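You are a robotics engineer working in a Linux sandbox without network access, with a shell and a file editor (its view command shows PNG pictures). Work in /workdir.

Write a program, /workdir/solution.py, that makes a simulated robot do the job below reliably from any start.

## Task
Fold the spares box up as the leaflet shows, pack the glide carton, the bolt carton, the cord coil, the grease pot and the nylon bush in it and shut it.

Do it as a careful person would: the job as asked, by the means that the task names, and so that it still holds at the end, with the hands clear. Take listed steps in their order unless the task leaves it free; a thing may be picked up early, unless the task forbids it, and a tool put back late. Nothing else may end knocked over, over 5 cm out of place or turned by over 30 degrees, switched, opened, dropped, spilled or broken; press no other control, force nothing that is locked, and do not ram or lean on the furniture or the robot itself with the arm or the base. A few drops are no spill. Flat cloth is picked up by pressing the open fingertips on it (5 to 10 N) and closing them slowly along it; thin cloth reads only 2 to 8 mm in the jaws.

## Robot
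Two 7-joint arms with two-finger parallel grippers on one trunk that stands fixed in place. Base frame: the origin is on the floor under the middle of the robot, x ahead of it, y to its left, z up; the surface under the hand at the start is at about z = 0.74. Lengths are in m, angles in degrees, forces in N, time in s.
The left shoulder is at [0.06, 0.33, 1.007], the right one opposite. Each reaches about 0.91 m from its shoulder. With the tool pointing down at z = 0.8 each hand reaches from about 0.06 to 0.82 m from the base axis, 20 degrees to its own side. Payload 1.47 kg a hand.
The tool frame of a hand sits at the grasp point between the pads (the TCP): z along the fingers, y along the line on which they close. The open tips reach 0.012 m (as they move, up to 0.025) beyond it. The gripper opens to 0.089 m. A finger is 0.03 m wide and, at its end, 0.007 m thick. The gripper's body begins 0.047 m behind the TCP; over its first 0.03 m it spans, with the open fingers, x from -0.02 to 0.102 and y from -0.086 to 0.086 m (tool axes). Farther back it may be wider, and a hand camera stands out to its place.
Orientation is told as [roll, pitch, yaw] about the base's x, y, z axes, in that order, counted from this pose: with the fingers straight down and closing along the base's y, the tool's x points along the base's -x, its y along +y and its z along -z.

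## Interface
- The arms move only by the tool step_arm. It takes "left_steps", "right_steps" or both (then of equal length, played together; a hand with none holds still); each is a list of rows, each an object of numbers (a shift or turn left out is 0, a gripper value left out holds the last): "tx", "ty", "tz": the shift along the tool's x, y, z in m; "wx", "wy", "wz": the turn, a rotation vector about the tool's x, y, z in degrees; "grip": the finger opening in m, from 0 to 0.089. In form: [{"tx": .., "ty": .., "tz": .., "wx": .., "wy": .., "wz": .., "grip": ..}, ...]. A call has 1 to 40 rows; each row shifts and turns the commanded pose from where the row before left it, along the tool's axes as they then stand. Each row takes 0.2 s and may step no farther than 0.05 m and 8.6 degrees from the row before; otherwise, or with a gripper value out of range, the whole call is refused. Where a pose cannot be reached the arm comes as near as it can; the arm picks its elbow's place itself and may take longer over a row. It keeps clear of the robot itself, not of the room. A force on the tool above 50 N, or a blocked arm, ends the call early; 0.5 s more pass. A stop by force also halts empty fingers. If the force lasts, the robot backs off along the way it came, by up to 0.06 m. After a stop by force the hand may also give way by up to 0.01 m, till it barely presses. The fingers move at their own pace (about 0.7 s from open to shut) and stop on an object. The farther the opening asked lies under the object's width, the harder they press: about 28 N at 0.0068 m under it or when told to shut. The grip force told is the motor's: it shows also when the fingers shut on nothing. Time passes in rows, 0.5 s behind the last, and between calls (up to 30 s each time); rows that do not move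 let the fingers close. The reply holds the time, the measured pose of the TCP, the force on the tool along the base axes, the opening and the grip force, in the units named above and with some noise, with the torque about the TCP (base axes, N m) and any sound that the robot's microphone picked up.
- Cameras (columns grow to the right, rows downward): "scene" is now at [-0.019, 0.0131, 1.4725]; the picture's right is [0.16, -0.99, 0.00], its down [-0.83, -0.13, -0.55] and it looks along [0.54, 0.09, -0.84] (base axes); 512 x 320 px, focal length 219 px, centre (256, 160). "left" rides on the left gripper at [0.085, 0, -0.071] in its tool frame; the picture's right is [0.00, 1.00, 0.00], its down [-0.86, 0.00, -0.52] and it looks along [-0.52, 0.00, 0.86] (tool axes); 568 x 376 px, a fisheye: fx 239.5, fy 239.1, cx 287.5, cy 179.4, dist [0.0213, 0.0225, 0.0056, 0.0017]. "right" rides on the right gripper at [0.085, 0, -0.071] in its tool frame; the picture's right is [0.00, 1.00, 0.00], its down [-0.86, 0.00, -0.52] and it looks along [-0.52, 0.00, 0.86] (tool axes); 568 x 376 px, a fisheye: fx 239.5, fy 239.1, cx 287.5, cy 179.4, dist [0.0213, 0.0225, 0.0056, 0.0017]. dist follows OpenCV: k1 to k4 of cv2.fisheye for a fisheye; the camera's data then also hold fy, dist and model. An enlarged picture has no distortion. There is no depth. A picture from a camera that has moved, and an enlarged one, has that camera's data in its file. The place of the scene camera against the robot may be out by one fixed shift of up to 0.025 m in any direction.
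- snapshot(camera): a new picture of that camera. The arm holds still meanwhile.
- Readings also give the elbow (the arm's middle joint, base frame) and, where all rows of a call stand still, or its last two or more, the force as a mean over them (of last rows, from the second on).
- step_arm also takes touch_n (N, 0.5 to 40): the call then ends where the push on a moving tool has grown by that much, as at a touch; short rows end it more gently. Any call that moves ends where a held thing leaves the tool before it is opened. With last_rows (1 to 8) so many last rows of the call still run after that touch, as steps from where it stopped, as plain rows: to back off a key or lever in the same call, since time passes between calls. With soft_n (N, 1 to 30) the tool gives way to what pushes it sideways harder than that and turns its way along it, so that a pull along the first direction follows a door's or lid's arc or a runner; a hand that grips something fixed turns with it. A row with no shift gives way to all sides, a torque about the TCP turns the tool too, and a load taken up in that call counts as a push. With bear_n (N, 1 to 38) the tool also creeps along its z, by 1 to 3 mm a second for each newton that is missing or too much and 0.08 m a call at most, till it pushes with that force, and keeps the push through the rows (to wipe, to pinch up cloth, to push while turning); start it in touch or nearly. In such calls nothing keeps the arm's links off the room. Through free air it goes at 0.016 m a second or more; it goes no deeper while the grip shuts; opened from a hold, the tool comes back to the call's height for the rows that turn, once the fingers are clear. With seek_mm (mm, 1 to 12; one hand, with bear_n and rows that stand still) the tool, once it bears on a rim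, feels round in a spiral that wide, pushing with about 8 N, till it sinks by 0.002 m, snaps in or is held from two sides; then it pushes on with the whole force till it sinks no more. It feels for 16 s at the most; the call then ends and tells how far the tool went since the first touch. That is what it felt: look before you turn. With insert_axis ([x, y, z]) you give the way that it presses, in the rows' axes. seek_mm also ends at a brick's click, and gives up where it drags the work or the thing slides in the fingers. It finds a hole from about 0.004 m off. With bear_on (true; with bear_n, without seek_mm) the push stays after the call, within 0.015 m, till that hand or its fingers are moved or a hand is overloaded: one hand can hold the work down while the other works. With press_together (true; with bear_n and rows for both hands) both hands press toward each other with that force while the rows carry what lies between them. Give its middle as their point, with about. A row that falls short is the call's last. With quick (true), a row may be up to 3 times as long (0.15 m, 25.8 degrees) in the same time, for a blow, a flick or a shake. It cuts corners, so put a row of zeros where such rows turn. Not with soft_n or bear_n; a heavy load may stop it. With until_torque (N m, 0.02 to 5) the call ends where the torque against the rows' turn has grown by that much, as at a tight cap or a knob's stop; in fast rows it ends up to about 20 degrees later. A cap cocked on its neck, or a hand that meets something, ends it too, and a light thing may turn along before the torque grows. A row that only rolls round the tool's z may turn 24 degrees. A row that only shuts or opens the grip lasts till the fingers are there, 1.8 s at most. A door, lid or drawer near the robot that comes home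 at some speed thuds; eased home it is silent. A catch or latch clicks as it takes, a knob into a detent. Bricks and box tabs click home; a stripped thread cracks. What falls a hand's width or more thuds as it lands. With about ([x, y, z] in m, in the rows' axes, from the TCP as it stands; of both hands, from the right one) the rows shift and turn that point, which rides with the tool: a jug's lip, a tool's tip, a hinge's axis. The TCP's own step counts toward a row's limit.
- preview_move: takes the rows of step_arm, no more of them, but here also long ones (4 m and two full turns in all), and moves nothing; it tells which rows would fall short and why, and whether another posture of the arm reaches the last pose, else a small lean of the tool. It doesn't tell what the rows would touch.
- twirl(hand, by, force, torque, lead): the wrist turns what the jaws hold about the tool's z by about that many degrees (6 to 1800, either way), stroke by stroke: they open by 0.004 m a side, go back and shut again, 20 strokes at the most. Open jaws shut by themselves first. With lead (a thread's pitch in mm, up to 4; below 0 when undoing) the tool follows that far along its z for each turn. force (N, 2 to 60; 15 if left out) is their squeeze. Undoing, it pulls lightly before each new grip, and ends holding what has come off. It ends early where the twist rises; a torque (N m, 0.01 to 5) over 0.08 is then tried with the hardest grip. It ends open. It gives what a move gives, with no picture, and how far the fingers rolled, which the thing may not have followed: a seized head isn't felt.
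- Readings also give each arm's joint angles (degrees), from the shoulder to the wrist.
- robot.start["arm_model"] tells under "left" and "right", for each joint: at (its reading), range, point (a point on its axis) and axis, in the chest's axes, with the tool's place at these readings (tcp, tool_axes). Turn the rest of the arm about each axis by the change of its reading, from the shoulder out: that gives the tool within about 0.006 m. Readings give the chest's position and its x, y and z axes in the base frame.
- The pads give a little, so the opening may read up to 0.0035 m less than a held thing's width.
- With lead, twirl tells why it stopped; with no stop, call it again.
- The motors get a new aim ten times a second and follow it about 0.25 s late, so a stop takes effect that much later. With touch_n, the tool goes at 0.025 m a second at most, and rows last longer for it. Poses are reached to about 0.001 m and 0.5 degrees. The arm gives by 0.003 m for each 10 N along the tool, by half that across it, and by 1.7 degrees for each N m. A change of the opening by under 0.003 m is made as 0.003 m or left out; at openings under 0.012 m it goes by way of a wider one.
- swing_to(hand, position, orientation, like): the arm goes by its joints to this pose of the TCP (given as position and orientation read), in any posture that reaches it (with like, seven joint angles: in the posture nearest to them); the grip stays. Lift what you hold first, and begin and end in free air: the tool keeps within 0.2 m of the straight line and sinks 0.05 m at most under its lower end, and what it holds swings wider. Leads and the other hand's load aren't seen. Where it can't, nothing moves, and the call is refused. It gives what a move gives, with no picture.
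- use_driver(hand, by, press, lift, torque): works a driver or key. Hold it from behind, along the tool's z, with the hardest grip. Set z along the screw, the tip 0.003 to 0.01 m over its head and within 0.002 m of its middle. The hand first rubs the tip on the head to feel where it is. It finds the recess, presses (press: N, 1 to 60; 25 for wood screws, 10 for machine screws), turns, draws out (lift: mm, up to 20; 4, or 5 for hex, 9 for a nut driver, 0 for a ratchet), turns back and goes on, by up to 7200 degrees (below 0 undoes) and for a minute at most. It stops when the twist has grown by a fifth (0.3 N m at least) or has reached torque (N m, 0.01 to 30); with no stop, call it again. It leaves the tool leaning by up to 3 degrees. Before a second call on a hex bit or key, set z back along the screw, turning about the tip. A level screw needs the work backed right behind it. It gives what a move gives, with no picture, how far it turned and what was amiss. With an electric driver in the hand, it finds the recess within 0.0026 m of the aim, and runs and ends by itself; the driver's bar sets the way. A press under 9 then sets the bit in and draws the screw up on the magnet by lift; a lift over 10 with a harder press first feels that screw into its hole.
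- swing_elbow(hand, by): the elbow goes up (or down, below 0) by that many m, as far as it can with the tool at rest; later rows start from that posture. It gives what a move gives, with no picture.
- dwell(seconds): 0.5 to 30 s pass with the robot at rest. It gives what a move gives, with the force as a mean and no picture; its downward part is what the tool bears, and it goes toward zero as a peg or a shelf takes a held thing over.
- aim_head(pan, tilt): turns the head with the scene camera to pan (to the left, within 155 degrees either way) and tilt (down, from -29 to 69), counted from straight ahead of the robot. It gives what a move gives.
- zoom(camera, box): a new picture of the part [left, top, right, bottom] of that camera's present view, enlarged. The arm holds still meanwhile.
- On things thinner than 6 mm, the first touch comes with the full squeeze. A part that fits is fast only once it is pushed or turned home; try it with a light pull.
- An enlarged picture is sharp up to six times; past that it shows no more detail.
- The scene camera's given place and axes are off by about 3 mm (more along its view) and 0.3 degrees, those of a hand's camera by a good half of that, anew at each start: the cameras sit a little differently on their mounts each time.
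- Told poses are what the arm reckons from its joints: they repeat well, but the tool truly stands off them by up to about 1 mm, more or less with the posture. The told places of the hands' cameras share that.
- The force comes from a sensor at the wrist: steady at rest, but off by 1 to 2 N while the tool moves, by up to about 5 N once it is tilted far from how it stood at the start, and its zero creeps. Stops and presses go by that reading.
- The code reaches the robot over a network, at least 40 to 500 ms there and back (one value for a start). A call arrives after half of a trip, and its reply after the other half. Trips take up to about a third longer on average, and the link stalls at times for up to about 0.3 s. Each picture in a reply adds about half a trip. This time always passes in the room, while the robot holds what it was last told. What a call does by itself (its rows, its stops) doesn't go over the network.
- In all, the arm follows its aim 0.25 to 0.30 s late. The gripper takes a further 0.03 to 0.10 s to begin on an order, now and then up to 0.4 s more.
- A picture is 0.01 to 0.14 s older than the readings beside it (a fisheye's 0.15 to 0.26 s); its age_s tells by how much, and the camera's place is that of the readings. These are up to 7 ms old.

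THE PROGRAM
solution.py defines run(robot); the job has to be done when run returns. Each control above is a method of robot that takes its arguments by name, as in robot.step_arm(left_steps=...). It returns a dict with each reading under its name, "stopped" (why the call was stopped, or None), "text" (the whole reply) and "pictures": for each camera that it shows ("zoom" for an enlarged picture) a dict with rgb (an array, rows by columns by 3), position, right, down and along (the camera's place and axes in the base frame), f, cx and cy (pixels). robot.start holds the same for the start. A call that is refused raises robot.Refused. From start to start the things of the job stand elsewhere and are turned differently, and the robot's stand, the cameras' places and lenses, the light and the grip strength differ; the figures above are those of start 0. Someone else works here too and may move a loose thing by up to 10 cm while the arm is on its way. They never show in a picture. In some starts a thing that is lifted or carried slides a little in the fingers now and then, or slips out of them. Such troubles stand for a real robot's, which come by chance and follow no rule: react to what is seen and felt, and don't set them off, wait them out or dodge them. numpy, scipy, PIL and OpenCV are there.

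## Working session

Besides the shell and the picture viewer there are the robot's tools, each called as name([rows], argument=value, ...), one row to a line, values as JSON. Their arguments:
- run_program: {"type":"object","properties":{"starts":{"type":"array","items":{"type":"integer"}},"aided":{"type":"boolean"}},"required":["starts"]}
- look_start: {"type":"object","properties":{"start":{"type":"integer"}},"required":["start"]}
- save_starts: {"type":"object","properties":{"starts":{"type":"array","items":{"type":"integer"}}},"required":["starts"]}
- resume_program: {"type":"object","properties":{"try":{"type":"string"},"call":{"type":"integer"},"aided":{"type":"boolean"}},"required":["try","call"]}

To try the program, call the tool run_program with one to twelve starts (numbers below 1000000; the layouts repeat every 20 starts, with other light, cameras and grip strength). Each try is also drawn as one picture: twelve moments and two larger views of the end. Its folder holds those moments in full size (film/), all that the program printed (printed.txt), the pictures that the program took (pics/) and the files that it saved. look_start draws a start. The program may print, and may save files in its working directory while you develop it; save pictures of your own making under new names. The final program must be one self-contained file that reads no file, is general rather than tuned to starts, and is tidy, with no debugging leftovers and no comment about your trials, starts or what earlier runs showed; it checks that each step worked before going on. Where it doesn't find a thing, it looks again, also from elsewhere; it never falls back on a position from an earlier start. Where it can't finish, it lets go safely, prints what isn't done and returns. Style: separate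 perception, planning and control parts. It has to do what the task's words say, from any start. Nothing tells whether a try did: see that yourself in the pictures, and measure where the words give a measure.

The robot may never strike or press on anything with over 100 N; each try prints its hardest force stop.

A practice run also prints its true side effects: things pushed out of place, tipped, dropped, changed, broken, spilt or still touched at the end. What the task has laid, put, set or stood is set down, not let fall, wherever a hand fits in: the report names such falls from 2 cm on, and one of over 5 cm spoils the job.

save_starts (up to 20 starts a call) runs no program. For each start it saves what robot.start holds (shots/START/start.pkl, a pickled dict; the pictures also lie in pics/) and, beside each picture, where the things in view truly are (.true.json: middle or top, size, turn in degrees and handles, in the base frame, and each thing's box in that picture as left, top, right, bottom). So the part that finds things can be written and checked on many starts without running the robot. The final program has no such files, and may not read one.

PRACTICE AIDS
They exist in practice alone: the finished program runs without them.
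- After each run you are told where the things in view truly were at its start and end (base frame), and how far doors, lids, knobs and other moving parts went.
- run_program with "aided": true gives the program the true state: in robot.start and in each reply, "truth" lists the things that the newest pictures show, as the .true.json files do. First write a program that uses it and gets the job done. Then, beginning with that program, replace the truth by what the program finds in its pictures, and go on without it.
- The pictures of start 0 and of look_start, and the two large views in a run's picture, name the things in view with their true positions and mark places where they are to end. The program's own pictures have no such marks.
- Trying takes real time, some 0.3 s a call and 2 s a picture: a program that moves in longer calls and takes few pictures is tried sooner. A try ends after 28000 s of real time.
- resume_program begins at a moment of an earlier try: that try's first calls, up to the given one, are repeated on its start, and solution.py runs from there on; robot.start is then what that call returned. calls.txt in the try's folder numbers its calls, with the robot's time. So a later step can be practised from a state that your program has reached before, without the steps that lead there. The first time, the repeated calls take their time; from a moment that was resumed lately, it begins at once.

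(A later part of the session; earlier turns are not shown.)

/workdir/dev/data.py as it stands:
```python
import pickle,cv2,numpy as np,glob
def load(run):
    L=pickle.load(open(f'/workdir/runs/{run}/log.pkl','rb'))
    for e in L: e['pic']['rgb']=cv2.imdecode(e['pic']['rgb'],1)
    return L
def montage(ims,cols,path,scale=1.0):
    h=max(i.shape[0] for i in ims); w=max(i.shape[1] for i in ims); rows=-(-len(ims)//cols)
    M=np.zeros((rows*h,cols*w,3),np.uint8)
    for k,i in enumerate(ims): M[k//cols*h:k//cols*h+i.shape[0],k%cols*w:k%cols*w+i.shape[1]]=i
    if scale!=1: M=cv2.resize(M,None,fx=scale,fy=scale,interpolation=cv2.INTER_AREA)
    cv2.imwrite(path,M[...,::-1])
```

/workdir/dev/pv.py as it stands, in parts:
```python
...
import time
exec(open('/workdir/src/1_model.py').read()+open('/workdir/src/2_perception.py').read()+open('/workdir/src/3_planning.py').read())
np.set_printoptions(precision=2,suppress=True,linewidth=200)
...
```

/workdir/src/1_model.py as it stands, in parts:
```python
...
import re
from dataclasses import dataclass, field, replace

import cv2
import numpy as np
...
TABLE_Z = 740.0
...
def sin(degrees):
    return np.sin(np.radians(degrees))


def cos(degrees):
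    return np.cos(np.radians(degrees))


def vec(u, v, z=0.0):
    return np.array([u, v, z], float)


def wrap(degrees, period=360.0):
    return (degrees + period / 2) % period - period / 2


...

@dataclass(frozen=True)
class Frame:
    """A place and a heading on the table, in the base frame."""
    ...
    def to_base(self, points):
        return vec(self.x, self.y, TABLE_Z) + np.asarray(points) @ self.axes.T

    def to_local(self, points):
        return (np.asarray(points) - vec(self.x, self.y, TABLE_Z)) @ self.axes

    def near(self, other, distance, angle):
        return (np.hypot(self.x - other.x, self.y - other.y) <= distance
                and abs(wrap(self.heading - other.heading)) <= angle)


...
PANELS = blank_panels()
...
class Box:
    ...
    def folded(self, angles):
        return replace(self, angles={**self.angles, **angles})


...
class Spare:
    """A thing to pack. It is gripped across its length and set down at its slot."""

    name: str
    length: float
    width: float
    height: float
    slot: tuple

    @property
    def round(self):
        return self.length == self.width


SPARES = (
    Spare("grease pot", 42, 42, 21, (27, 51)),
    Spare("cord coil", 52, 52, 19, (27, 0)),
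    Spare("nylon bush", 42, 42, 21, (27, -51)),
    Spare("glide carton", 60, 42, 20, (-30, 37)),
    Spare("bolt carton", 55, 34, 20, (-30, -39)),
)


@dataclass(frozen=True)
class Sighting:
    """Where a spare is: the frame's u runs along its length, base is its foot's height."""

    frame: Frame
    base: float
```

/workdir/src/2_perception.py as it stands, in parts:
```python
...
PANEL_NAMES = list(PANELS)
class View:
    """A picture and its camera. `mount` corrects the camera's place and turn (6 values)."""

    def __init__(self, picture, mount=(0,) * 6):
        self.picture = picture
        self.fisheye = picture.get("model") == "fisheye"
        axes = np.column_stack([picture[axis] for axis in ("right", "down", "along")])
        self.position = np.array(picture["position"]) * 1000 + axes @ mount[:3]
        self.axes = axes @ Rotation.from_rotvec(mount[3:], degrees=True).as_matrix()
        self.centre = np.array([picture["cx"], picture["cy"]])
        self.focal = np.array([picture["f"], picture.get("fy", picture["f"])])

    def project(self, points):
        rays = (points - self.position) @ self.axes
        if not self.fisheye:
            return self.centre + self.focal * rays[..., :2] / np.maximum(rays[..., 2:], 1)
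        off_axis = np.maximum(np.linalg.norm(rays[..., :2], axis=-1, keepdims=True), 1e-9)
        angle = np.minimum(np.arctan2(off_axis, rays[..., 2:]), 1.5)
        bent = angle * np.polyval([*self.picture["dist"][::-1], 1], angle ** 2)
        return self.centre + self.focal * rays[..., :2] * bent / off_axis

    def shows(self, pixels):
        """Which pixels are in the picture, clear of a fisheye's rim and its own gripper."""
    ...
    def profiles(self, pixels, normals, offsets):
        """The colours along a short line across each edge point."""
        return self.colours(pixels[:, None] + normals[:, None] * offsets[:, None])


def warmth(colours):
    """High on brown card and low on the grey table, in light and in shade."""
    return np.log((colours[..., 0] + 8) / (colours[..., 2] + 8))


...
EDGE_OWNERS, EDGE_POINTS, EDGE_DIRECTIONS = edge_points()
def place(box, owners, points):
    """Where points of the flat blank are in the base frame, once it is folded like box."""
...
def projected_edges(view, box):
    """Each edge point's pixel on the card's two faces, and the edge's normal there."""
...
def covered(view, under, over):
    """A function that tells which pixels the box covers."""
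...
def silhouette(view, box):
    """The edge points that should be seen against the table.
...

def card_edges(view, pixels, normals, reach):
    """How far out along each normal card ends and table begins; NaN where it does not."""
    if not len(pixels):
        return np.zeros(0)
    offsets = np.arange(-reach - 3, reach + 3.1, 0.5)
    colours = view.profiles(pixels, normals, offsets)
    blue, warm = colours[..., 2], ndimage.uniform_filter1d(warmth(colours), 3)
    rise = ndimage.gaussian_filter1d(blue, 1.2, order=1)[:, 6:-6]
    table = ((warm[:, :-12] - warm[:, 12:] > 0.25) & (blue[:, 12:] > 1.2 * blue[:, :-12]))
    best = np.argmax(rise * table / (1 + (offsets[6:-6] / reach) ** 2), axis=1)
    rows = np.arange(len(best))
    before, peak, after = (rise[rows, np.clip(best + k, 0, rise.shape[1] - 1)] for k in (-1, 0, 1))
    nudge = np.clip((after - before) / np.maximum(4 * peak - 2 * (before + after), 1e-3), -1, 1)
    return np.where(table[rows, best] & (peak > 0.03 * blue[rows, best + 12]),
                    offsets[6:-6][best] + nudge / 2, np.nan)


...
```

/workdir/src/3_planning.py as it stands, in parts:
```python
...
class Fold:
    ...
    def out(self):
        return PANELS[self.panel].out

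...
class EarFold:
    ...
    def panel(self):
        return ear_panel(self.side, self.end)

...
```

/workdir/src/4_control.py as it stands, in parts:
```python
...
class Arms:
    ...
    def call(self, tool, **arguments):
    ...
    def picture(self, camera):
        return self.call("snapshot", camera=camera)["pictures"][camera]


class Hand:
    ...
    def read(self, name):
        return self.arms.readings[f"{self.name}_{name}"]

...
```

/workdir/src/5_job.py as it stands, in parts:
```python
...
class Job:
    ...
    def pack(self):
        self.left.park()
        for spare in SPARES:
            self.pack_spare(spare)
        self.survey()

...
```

View /tmp/v.png

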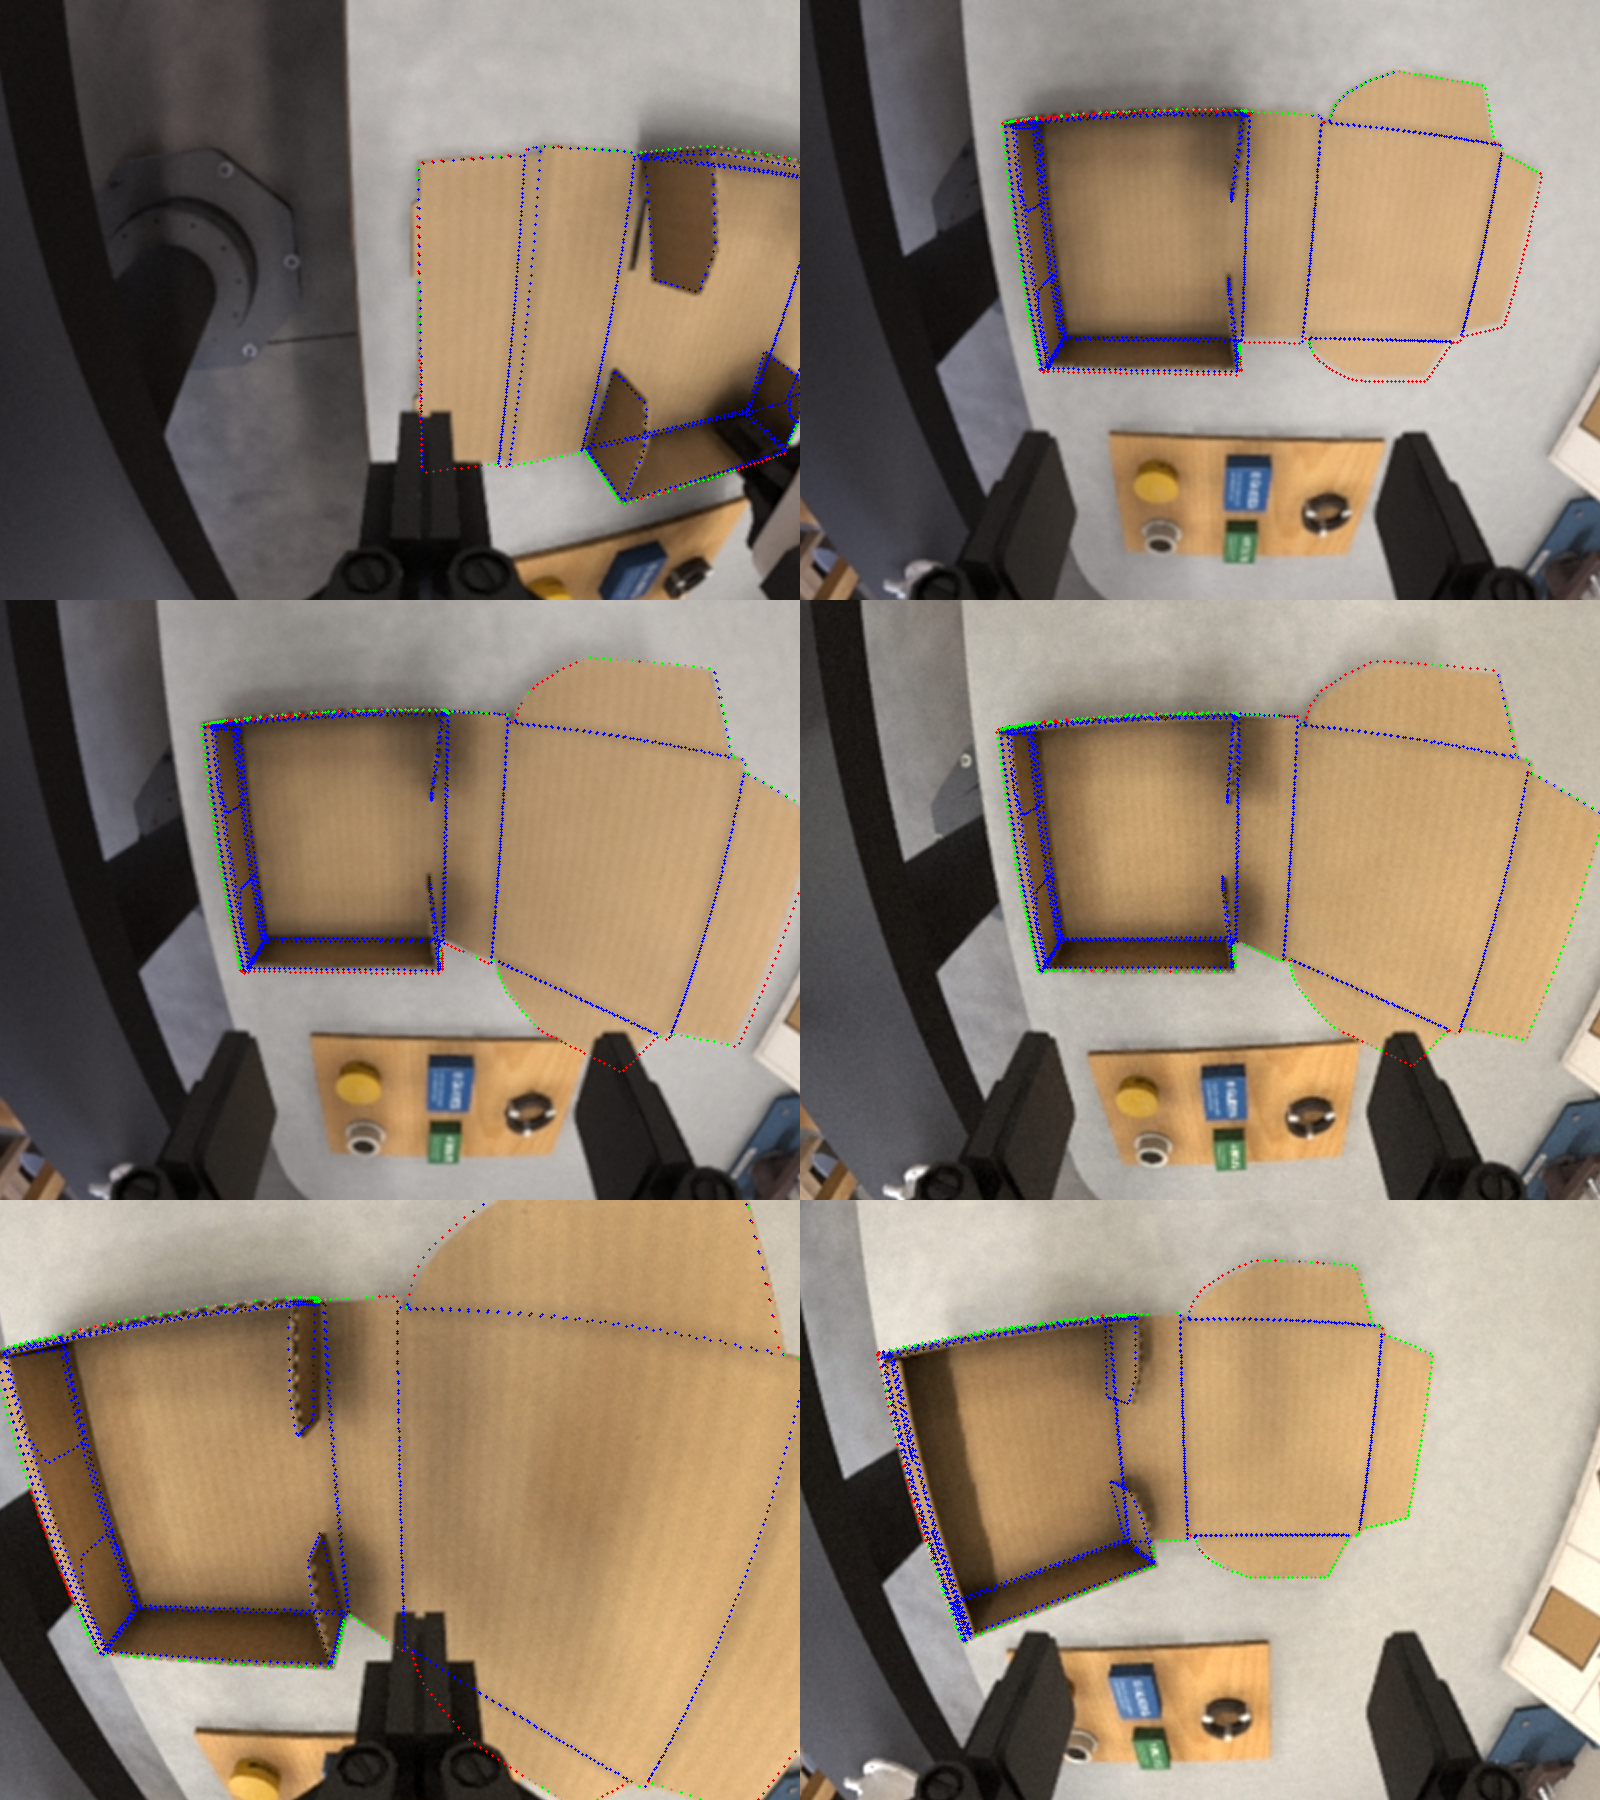

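```bash
cd /workdir; python3 - <<'E'
p='src/2_perception.py'; s=open(p).read()
a=s.index("def card_edges(")
s=s[:a]+'''def steepest(slopes, allowed, offsets):
    """For each row the offset of the highest allowed slope, near ones preferred, or NaN."""
    rows = np.arange(len(slopes))
    best = np.argmax(slopes * allowed / (1 + (offsets / offsets[-1]) ** 2), axis=1)
    before, peak, after = (slopes[rows, np.clip(best + k, 0, len(offsets) - 1)] for k in (-1, 0, 1))
    nudge = np.clip((after - before) / np.maximum(4 * peak - 2 * (before + after), 1e-6), -1, 1)
    return np.where(allowed[rows, best], offsets[best] + nudge * (offsets[1] - offsets[0]), np.nan)


def card_edges(view, pixels, normals, reach):
    """How far out along each normal card ends and table begins; NaN where it does not."""
    if not len(pixels):
        return np.zeros(0)
    offsets = np.arange(-reach - 3, reach + 3.1, 0.5)
    colours = view.profiles(pixels, normals, offsets)
    blue, warm = colours[..., 2], ndimage.uniform_filter1d(warmth(colours), 3)
    rise = ndimage.gaussian_filter1d(blue, 1.2, order=1)[:, 6:-6]
    inner, outer = np.s_[:, :-12], np.s_[:, 12:]
    onto_table = ((warm[inner] - warm[outer] > 0.25) & (blue[outer] > 1.2 * blue[inner])
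                  & (rise > 0.03 * blue[outer]))
    return steepest(rise, onto_table, offsets[6:-6])


def agreement(view, box):
    """The share of the box's expected outline that the picture bears out."""
    _, _, pixels, normals = silhouette(view, box)
    return np.sum(np.abs(card_edges(view, pixels, normals, 4)) < 2) / max(len(pixels), 60)


def fit_outline(prior, spread, outlines, reaches):
    """Adjust values until a model's outline lies on the edges found near it.

    `outlines(values, reach)` gives, for each picture, a function from values to the
    outline's pixels, their normals, and how far off along those an edge was found.
    `spread` is how far each value may be from its prior; 0 fixes it.
    """
    prior, spread = np.array(prior, float), np.array(spread, float)
    free, values = np.flatnonzero(spread), prior.copy()
    stiffness = np.diag(spread[free] ** -2)
    for reach in reaches:
        slopes, misses = [], []
        for pixels_at, normals, miss in outlines(values, reach):
            moved = [pixels_at(values + 0.01 * unit) for unit in np.eye(len(values))[free]]
            slope = np.sum((np.array(moved) - pixels_at(values)) * normals, axis=2).T / 0.01
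            slopes.append(slope[np.isfinite(miss)])
            misses.append(miss[np.isfinite(miss)])
        slope, miss, step = np.concatenate(slopes), np.concatenate(misses), np.zeros(len(free))
        for _ in range(8):
            weight = 0.5 / (1 + ((miss - slope @ step) / (0.4 * reach)) ** 2) ** 2
            step = np.linalg.solve(slope.T * weight @ slope + stiffness,
                                   slope.T * weight @ miss + stiffness @ (prior - values)[free])
        values[free] += step
    return values


def fit_box(views, box, loose=(), skip=(), moves=True, calibrate=False):
    """Fit the box's place, the angles of its loose panels, and the camera's mount.

    Panels in `skip` are left out of the outline. Gives the box and the mount.
    """
    def unpack(values):
        return replace(box, frame=Frame(*values[:3]), angles=dict(zip(PANELS, values[9:])))

    def outline(view, values, reach):
        def pixels_at(trial):
            return View(view.picture, trial[3:9]).project(place(unpack(trial), owners, points))

        view = View(view.picture, values[3:9])
        found = silhouette(view, unpack(values))
        owners, points, pixels, normals = (part[~np.isin(found[0], skip)] for part in found)
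        return pixels_at, normals, card_edges(view, pixels, normals, reach)

    values = fit_outline(
        [box.frame.x, box.frame.y, box.frame.heading, *views[0].mount, *box.angles.values()],
        [*np.multiply([15, 15, 5], moves), *np.repeat([2, 0.2], 3) * calibrate,
         *[3 * (name in loose) for name in PANELS]],
        lambda values, reach: [outline(view, values, reach) for view in views],
        reaches=(12, 8, 5, 3, 2, 2))
    return unpack(values), values[3:9]


def swung_by(box, name):
    """The indices of the panels that move when the named one is folded."""
    def lineage(parent):
        return [PANEL_NAMES.index(parent)] + [
            index for child, panel in PANELS.items() if panel.parent == parent
            for index in lineage(child)]

    if box.reared and name == "back wall":
        return [index for index in range(len(PANELS)) if index not in lineage(name)]
    return lineage(name)


def brownness(view, pixels):
    """1 on card, -1 on the table and 0 outside the picture."""
    shown, warm = view.shows(pixels), warmth(view.colours(pixels))
    return np.clip((warm - view.grey - 0.35) / 0.15, -1, 1) * shown


def scan_angle(view, box, name):
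    """The angle at which a panel covers brown card and its edges lie on sharp lines."""
    height, width = view.picture["rgb"].shape[:2]
    pixels = np.dstack(np.meshgrid(np.arange(0, width, 2), np.arange(0, height, 2)))
    brown = brownness(view, pixels)
    moving = np.isin(EDGE_OWNERS, swung_by(box, name))
    moving &= np.abs((EDGE_POINTS - PANELS[name].hinge) @ PANELS[name].out) > 15
    angles, scores = np.arange(0.0, 115, 1.5), []
    for angle in angles:
        under, over, normals = projected_edges(view, box.folded({name: angle}))
        score = 0.25 * np.sum(brown[covered(view, under, over)(pixels)])
        use = moving & view.shows(over) & view.shows(under)
        for face in (under, over) if use.any() else ():
            sides = np.log(view.profiles(face[use], normals[use], np.array([-0.7, 0.7])) + 8)
            score += np.minimum(np.abs(sides[:, 1] - sides[:, 0]).max(axis=1), 0.4).sum()
        scores.append(score)
    return angles[np.argmax(ndimage.gaussian_filter1d(scores, 0.7))]


def table_grid(centre, cell, half, z=0.0):
    """A square of points around a frame's origin, as rows along y and columns along x."""
    steps = np.arange(-half, half + 1) * cell
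    xs, ys = np.meshgrid(steps, steps)
    return np.dstack([centre.x + xs, centre.y + ys, np.full(xs.shape, TABLE_Z + z)])


def search_box(view, box, turns):
    """The place on the table where the box's shape best covers brown card."""
    cell, half = 4, 110
    pixels = view.project(table_grid(box.frame, cell, 2 * half))
    brown = brownness(view, pixels).astype(np.float32)
    found = []
    for heading in box.frame.heading + np.asarray(turns):
        trial = replace(box, frame=replace(box.frame, heading=heading))
        shape = covered(view, *projected_edges(view, trial)[:2])(pixels[half:-half, half:-half])
        stencil = 2.0 * shape - ndimage.binary_dilation(shape, iterations=6)
        _, score, _, spot = cv2.minMaxLoc(
            cv2.matchTemplate(brown, stencil.astype(np.float32), cv2.TM_CCORR))
        x, y = (np.array(spot) - half) * cell
        found.append((score, box.frame.x + x, box.frame.y + y, wrap(heading)))
    return replace(box, frame=Frame(*max(found)[1:]))


def likeness(spare, view, colours):
    """From 0 to 1: how much like the spare's own colour these colours are."""
    red, green, blue = np.moveaxis(np.log(colours + 8) - view.white, -1, 0)
    measures = {
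        "blue": (blue - red - 0.1) / 0.5,
        "green": (np.minimum(green - red, 2 * (green - blue)) - 0.05) / 0.3,
        "yellow": (green - blue - 2 * np.abs(red - green) - 0.1) / 0.4,
        "black": (-np.maximum(red, blue) - 0.6) / 0.5,
        "white": (blue + 0.7) / 0.9,
    }
    return np.clip(measures[spare.colour], 0, 1)


def spare_outline(spare, count=64):
    """Points round a spare's footprint, in its own frame."""
    angles = (np.arange(count) + 0.5) * 360 / count
    rays = np.column_stack([cos(angles), sin(angles), np.zeros(count)])
    if not spare.round:
        rays /= np.abs(rays).max(axis=1, keepdims=True)
    return rays * vec(spare.length / 2, spare.width / 2)


def search_spare(view, spare, centre, reach):
    """The place within reach of centre that looks most like the spare, and how much."""
    cell, size = 2, 24
    half = round(reach / cell) + size
    grid = table_grid(centre, cell, half, spare.height)
    pixels = view.project(grid)
    like = likeness(spare, view, view.colours(pixels)).astype(np.float32)
    unseen = ndimage.maximum_filter(~view.shows(pixels), size)[size:-size, size:-size]
    found = []
    for heading in [0] if spare.round else range(0, 180, 10):
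        along, across, _ = np.abs(np.moveaxis(
            Frame(0, 0, heading).to_local(table_grid(Frame(0, 0), cell, size)), -1, 0))
        outside = (np.hypot(along, across) - spare.length / 2 if spare.round
                   else np.maximum(along - spare.length / 2, across - spare.width / 2))
        body = (outside < 0) & (outside > -spare.rim)
        scores = [cv2.matchTemplate(like, (body / body.sum() - other / other.sum()).astype(np.float32),
                                    cv2.TM_CCORR)
                  for other in ((outside > 2) & (outside < 14), outside < -spare.rim - 2)
                  if other.any()]
        _, score, _, (column, row) = cv2.minMaxLoc(np.min(scores, axis=0) * ~unseen)
        found.append((score, *grid[row + size, column + size, :2], heading))
    score, *spot = max(found)
    return Sighting(Frame(*spot), 0.0), score


def fit_spare(views, spare, sighting, base_spread=6.0):
    """Fit a spare's place, heading and height. Gives the sighting and the least agreement."""
    footprint = spare_outline(spare)

    def outline(view, values, reach):
        def pixels_at(trial, points=None):
            points = footprint + heights * Z if points is None else points
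            return view.project(Frame(*trial[:3]).to_base(points + trial[3] * Z))

        low, high = (pixels_at(values, footprint + z * Z) for z in spare.shown)
        along = np.roll(high, -1, axis=0) - np.roll(high, 1, axis=0)
        normals = along[:, ::-1] * (1, -1) / np.linalg.norm(along, axis=1, keepdims=True)
        normals *= np.sign(np.sum((high - high.mean(axis=0)) * normals, axis=1, keepdims=True))
        heights = np.where(np.sum((high - low) * normals, axis=1, keepdims=True) > 0,
                           spare.shown[1], spare.shown[0])
        offsets, pixels = np.arange(-reach, reach + 0.1, 0.5), pixels_at(values)
        like = likeness(spare, view, view.profiles(pixels, normals, offsets))
        fall = -ndimage.gaussian_filter1d(like, 1.2, order=1, mode="nearest")
        allowed = (fall > 0.02) & view.shows(pixels)[:, None]
        return pixels_at, normals, steepest(fall, allowed, offsets)

    frame = sighting.frame
    values = fit_outline([frame.x, frame.y, frame.heading, sighting.base],
                         [10, 10, 10 * (not spare.round), base_spread],
                         lambda values, reach: [outline(view, values, reach) for view in views],
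                         reaches=(12, 8, 5, 3, 3))
    return (Sighting(Frame(*values[:3]), values[3]),
            min(np.mean(np.abs(outline(view, values, 5)[2]) < 2.5) for view in views))


class Eye:
    """Finds the box and the spares in pictures, and knows how the cameras are mounted."""

    def __init__(self):
        self.mounts = {}

    def view(self, picture):
        return View(picture, self.mounts.get(picture["camera"], np.zeros(6)))

    def search(self, picture, guess):
        """Roughly where the box is, at any heading."""
        return search_box(self.view(picture), guess, range(-180, 180, 5))

    def calibrate(self, pictures, box):
        """Learn a camera's mount from the blank; several views also settle the blank's place."""
        views = [View(picture) for picture in pictures]
        box, mount = fit_box(views, box, moves=len(views) > 1, calibrate=True)
        if min(agreement(View(picture, mount), box) for picture in pictures) < 0.5:
            return False
        self.mounts[pictures[0]["camera"]] = mount
        return True

    def box(self, picture, guess, loose=()):
        """The box as it now is, or None. Its `loose` panels may be at any angle."""
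        view = self.view(picture)
        guesses = [guess]
        if "back wall" in loose and guess.angles["back wall"] > 20:
            guesses.append(replace(guess, reared=not guess.reared))
        found = []
        for search in (False, True):
            for box in guesses:
                if search:
                    box = search_box(view, box, range(-45, 46, 5))
                box, _ = fit_box([view], box, skip=[k for n in loose for k in swung_by(box, n)])
                for name in loose:
                    box = box.folded({name: scan_angle(view, box, name)})
                box, _ = fit_box([view], box, loose)
                found.append((agreement(view, box), box))
            score, box = max(found, key=lambda entry: entry[0])
            if score > 0.75:
                break
        return box if score > 0.55 else None

    def moved(self, picture, box):
        """Whether some other place of the box explains the picture clearly better."""
        view = self.view(picture)
        here, _ = fit_box([view], box)
        there, _ = fit_box([view], search_box(view, box, range(-45, 46, 5)))
        stayed = agreement(view, here if here.frame.near(box.frame, 6, 2.5) else box)
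        return any(agreement(view, other) > stayed + 0.2 for other in (here, there))

    def spare(self, spare, picture, centre, reach):
        """A spare within reach of centre, or None."""
        view = self.view(picture)
        sighting, score = search_spare(view, spare, centre, reach)
        if score < 0.2:
            return None
        sighting, share = fit_spare([view], spare, replace(sighting, base=5.0), base_spread=2)
        return sighting if share > 0.5 else None

    def spare_again(self, spare, pictures, sighting):
        """The sighting made exact from several sides, or None if the spare is not there."""
        exact, share = fit_spare([self.view(picture) for picture in pictures], spare, sighting)
        return exact if share > 0.5 and -5 < exact.base < 35 else None


'''
s=s.replace('''    def __init__(self, picture, mount=(0,) * 6):
        self.picture = picture
''','''    def __init__(self, picture, mount=(0,) * 6):
        self.picture = picture
        self.mount = mount
''').replace('''    def project(self, points):
''','''    @cached_property
    def white(self):
        """The logarithm of the bare table's colour: the commonest grey on its plane."""
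        pixels = self.project(table_grid(Frame(520, 100), 8, 30))
        colours = np.log(self.colours(pixels)[self.shows(pixels)] + 8)
        grey = colours[(np.abs(colours[:, 0] - colours[:, 2]) < 0.3) & (colours[:, 1] > 4.2)]
        return np.median(grey, axis=0) if len(grey) > 30 else np.full(3, 5.1)

    def project(self, points):
''').replace("(warm - view.grey - 0.35)","(warm - (view.white[0] - view.white[2]) - 0.35)")
open(p,'w').write(s)
p='src/1_model.py'; s=open(p).read()
s=s.replace("from dataclasses import dataclass, field, replace\n","from dataclasses import dataclass, field, replace\nfrom functools import cached_property\n")
a=s.index('    """A thing to pack.'); b=s.index("@dataclass(frozen=True)\nclass Sighting")
s=s[:a]+'''    """A thing to pack. It is gripped across its length and set down at its slot.

    Its colour shows between the heights `shown`; `rim` is the width of a ring's wall.
    """

    name: str
    colour: str
    length: float
    width: float
    height: float
    slot: tuple
    shown: tuple
    rim: float = np.inf

    @property
    def round(self):
        return self.length == self.width


SPARES = (
    Spare("grease pot", "yellow", 42, 42, 21, slot=(27, 51), shown=(2, 21)),
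    Spare("cord coil", "black", 52, 52, 19, slot=(27, 0), shown=(4, 15), rim=11),
    Spare("nylon bush", "white", 42, 42, 21, slot=(27, -51), shown=(21, 21), rim=7),
    Spare("glide carton", "blue", 60, 42, 20, slot=(-30, 37), shown=(1, 20)),
    Spare("bolt carton", "green", 55, 34, 20, slot=(-30, -39), shown=(1, 20)),
)


'''+s[b:]
open(p,'w').write(s)
p='src/4_control.py'; s=open(p).read()
s=s.replace('''        return self.call("snapshot", camera=camera)["pictures"][camera]''','''        return {**self.call("snapshot", camera=camera)["pictures"][camera], "camera": camera}''')
open(p,'w').write(s)
p='dev/data.py'; s=open(p).read()
s=s.replace("e['pic']['rgb']=cv2.imdecode(e['pic']['rgb'],1)","e['pic']['rgb']=cv2.imdecode(e['pic']['rgb'],1); e['pic']['camera']=e['camera']")
open(p,'w').write(s)
E
python3 - <<'E'
exec(open('/workdir/dev/pv.py').read())
ims=[]
for s in (0,4,7,9,12,18):
    L=load(f'044_start{s}')
    e=[e for e in L if e['camera']=='right'][0]
    ims.append(cv2.resize(e['pic']['rgb'][0:260,360:568],None,fx=2.5,fy=2.5,interpolation=cv2.INTER_CUBIC))
montage(ims,3,'/tmp/v.png')
E
```

```text
(no output)
```

View /tmp/v.png

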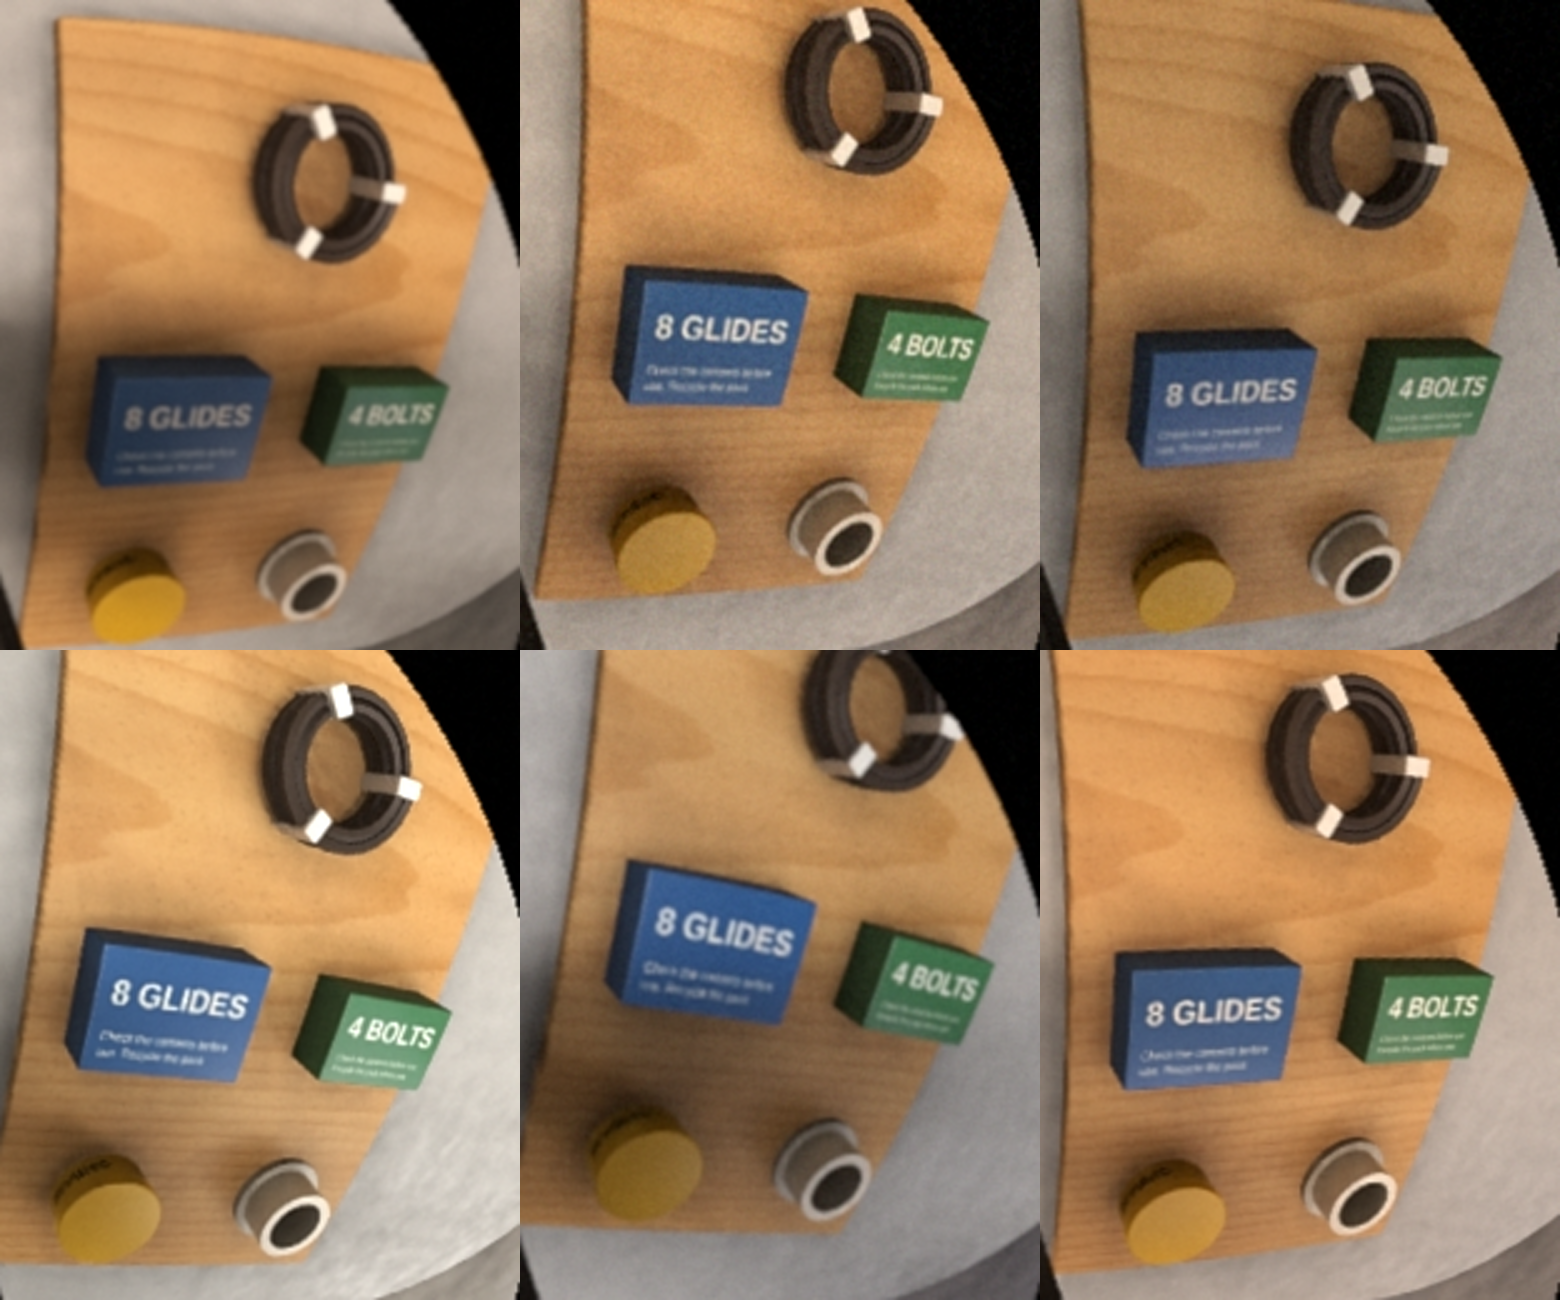

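```bash
cd /workdir && ls -la . src dev && wc -l src/*.py dev/*.py && cat dev/build.sh && cat src/1_model.py
```

```text
.:
total 80
drwxr-xr-x  8 agent agent  4096 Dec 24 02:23 .
drwxr-xr-x 22 root  root   4096 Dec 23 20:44 ..
drwxr-xr-x  2 agent agent  4096 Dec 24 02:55 dev
drwxr-xr-x  2 agent agent  4096 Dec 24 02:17 pics
drwxr-xr-x 52 agent agent  4096 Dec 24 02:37 runs
drwxr-xr-x 22 agent agent  4096 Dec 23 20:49 shots
-rw-r--r--  1 agent agent 47042 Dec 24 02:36 solution.py
drwxr-xr-x  2 agent agent  4096 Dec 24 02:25 src
drwxr-xr-x  3 agent agent  4096 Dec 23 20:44 start0

dev:
total 5192
drwxr-xr-x 2 agent agent    4096 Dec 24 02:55 .
drwxr-xr-x 8 agent agent    4096 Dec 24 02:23 ..
-rw-r--r-- 1 agent agent 5202128 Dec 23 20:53 blank.npy
-rw-r--r-- 1 agent agent     336 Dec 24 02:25 build.sh
-rw-r--r-- 1 agent agent     608 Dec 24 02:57 data.py
-rw-r--r-- 1 agent agent     104 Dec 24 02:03 e.py
-rw-r--r-- 1 agent agent    4785 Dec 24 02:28 hook.py
-rw-r--r-- 1 agent agent    1791 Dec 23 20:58 kin.py
-rw-r--r-- 1 agent agent     784 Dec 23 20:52 lib0.py
-rw-r--r-- 1 agent agent    8410 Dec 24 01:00 lib1.py
-rw-r--r-- 1 agent agent     112 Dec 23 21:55 mk.sh
-rw-r--r-- 1 agent agent    1610 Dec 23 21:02 model.py
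-rw-r--r-- 1 agent agent   11783 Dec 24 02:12 prim.py
-rw-r--r-- 1 agent agent   11783 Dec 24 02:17 prim_041.py
-rw-r--r-- 1 agent agent    1248 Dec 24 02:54 pv.py
-rw-r--r-- 1 agent agent     905 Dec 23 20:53 rect.py
-rw-r--r-- 1 agent agent     691 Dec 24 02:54 t1.py
-rw-r--r-- 1 agent agent    1424 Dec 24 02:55 t2.py
-rw-r--r-- 1 agent agent     650 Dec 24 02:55 t3.py

src:
total 80
drwxr-xr-x 2 agent agent  4096 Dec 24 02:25 .
drwxr-xr-x 8 agent agent  4096 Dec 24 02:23 ..
-rw-r--r-- 1 agent agent  5665 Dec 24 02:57 1_model.py
-rw-r--r-- 1 agent agent 20402 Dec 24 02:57 2_perception.py
-rw-r--r-- 1 agent agent 13641 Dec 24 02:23 3_planning.py
-rw-r--r-- 1 agent agent  8707 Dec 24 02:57 4_control.py
-rw-r--r-- 1 agent agent 14638 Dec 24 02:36 5_job.py
   195 src/1_model.py
   420 src/2_perception.py
   358 src/3_planning.py
   224 src/4_control.py
   334 src/5_job.py
    11 dev/data.py
     3 dev/e.py
    83 dev/hook.py
    38 dev/kin.py
    18 dev/lib0.py
   143 dev/lib1.py
     1 dev/model.py
   209 dev/prim.py
   209 dev/prim_041.py
    15 dev/pv.py
    19 dev/rect.py
     9 dev/t1.py
    21 dev/t2.py
    14 dev/t3.py
  2324 total
#!/bin/sh
# build.sh            -> final program
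# build.sh TRUTH FIRST LAST VERBOSE -> development build
cd /workdir
cat src/[1-5]_*.py > solution.py
if [ -n "$1" ]; then echo "TRUTH,FIRST,LAST,VERBOSE=$1,${2:-0},${3:-None},${4:-0}" >> solution.py; cat dev/hook.py >> solution.py; fi
python3 -c "import solution" && rm -rf __pycache__
"""Fold the spares box as the leaflet shows, pack the five spares and shut it.

The parts of this file: the model of the box and the spares, perception, planning,
control, and the job that ties them together. Lengths are in mm, angles in degrees,
forces in N. The box's frame has its origin on the table under the middle of the box's
floor, u toward the lid, v to the left and z up.
"""
import re
from dataclasses import dataclass, field, replace
from functools import cached_property

import cv2
import numpy as np
from scipy import ndimage
from scipy.spatial.transform import Rotation

# ======================================================================================
# Model
# ======================================================================================

TABLE_Z = 740.0
CARD = 2.8
LEFT, RIGHT = 1, -1
FRONT, BACK = -1, 1
SIDE_NAMES = {LEFT: "left", RIGHT: "right"}
END_NAMES = {FRONT: "front", BACK: "back"}
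U, V, Z = np.eye(3)


class Fault(Exception):
    """A step did not go as planned."""


def sin(degrees):
    return np.sin(np.radians(degrees))


def cos(degrees):
    return np.cos(np.radians(degrees))


def vec(u, v, z=0.0):
    return np.array([u, v, z], float)


def wrap(degrees, period=360.0):
    return (degrees + period / 2) % period - period / 2


def turn(axis, degrees):
    """The matrix of a turn about a unit axis."""
    x, y, z = axis
    cross = np.array([[0, -z, y], [z, 0, -x], [-y, x, 0]])
    return np.eye(3) + sin(degrees) * cross + (1 - cos(degrees)) * cross @ cross


@dataclass(frozen=True)
class Frame:
    """A place and a heading on the table, in the base frame."""

    x: float
    y: float
    heading: float = 0.0

    @property
    def axes(self):
        return turn(Z, self.heading)

    def to_base(self, points):
        return vec(self.x, self.y, TABLE_Z) + np.asarray(points) @ self.axes.T

    def to_local(self, points):
        return (np.asarray(points) - vec(self.x, self.y, TABLE_Z)) @ self.axes

    def near(self, other, distance, angle):
        return (np.hypot(self.x - other.x, self.y - other.y) <= distance
                and abs(wrap(self.heading - other.heading)) <= angle)


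@dataclass(frozen=True)
class Panel:
    """A panel of the flat blank: it rises about the hinge, its outline's first edge."""

    parent: str
    out: np.ndarray
    outline: list

    @property
    def hinge(self):
        return vec(*self.outline[0], CARD / 2)

    @property
    def axis(self):
        return vec(self.out[1], -self.out[0])


def side_panel(side):
    return f"{SIDE_NAMES[side]} side"


def ear_panel(side, end):
    return f"{SIDE_NAMES[side]} {END_NAMES[end]} ear"


def wing_panel(side):
    return f"{SIDE_NAMES[side]} lid wing"


def blank_panels():
    """The panels of the blank by name, each after its parent."""
    def across(half):
        return [(half[0][0], -half[0][1])] + half + [(u, -v) for u, v in half[:0:-1]]

    panels = {
        "floor": Panel("", U, across([(-74, 86.5), (74, 86.5)])),
        "front wall": Panel("floor", -U, across([(-74, 88), (-122, 88)])),
        "wall top": Panel("front wall", -U, across([(-122, 88), (-129, 86)])),
        "inner wall": Panel("wall top", -U, across([(-129, 84), (-173.5, 81)])),
        "back wall": Panel("floor", U, across([(74, 87), (122, 87)])),
        "lid": Panel("back wall", U, across([(122, 82.5), (260, 82.5)])),
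        "lid flap": Panel("lid", U, across([(260, 77), (300, 66)])),
    }
    for side in (LEFT, RIGHT):
        def mirrored(outline):
            return [(u, side * v) for u, v in outline]

        wall = side_panel(side)
        panels[wall] = Panel("floor", side * V, mirrored(
            [(-71, 86.5), (71, 86.5), (71, 134), (-71, 134)]))
        panels[ear_panel(side, FRONT)] = Panel(wall, -U, mirrored(
            [(-71, 89.5), (-71, 132.5), (-109, 132.5), (-129.5, 122.5), (-129.5, 89.5)]))
        panels[ear_panel(side, BACK)] = Panel(wall, U, mirrored(
            [(71, 89.5), (71, 132.5), (107, 132.5), (126.5, 122.5), (126.5, 89.5)]))
        panels[wing_panel(side)] = Panel("lid", side * V, mirrored(
            [(127, 82), (253, 82), (238, 122.5), (171, 122.5), (152, 113), (137, 103),
             (130, 93)]))
    return panels


PANELS = blank_panels()


@dataclass(frozen=True)
class Box:
    """Where the box is and how far each panel is folded.

    A reared box lies on its lid, with the tray standing off the table.
    """

    frame: Frame
    angles: dict = field(default_factory=lambda: dict.fromkeys(PANELS, 0.0))
    reared: bool = False

    def folded(self, angles):
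        return replace(self, angles={**self.angles, **angles})


@dataclass(frozen=True)
class Spare:
    """A thing to pack. It is gripped across its length and set down at its slot.

    Its colour shows between the heights `shown`; `rim` is the width of a ring's wall.
    """

    name: str
    colour: str
    length: float
    width: float
    height: float
    slot: tuple
    shown: tuple
    rim: float = np.inf

    @property
    def round(self):
        return self.length == self.width


SPARES = (
    Spare("grease pot", "yellow", 42, 42, 21, slot=(27, 51), shown=(2, 21)),
    Spare("cord coil", "black", 52, 52, 19, slot=(27, 0), shown=(4, 15), rim=11),
    Spare("nylon bush", "white", 42, 42, 21, slot=(27, -51), shown=(21, 21), rim=7),
    Spare("glide carton", "blue", 60, 42, 20, slot=(-30, 37), shown=(1, 20)),
    Spare("bolt carton", "green", 55, 34, 20, slot=(-30, -39), shown=(1, 20)),
)


@dataclass(frozen=True)
class Sighting:
    """Where a spare is: the frame's u runs along its length, base is its foot's height."""

    frame: Frame
    base: float
```

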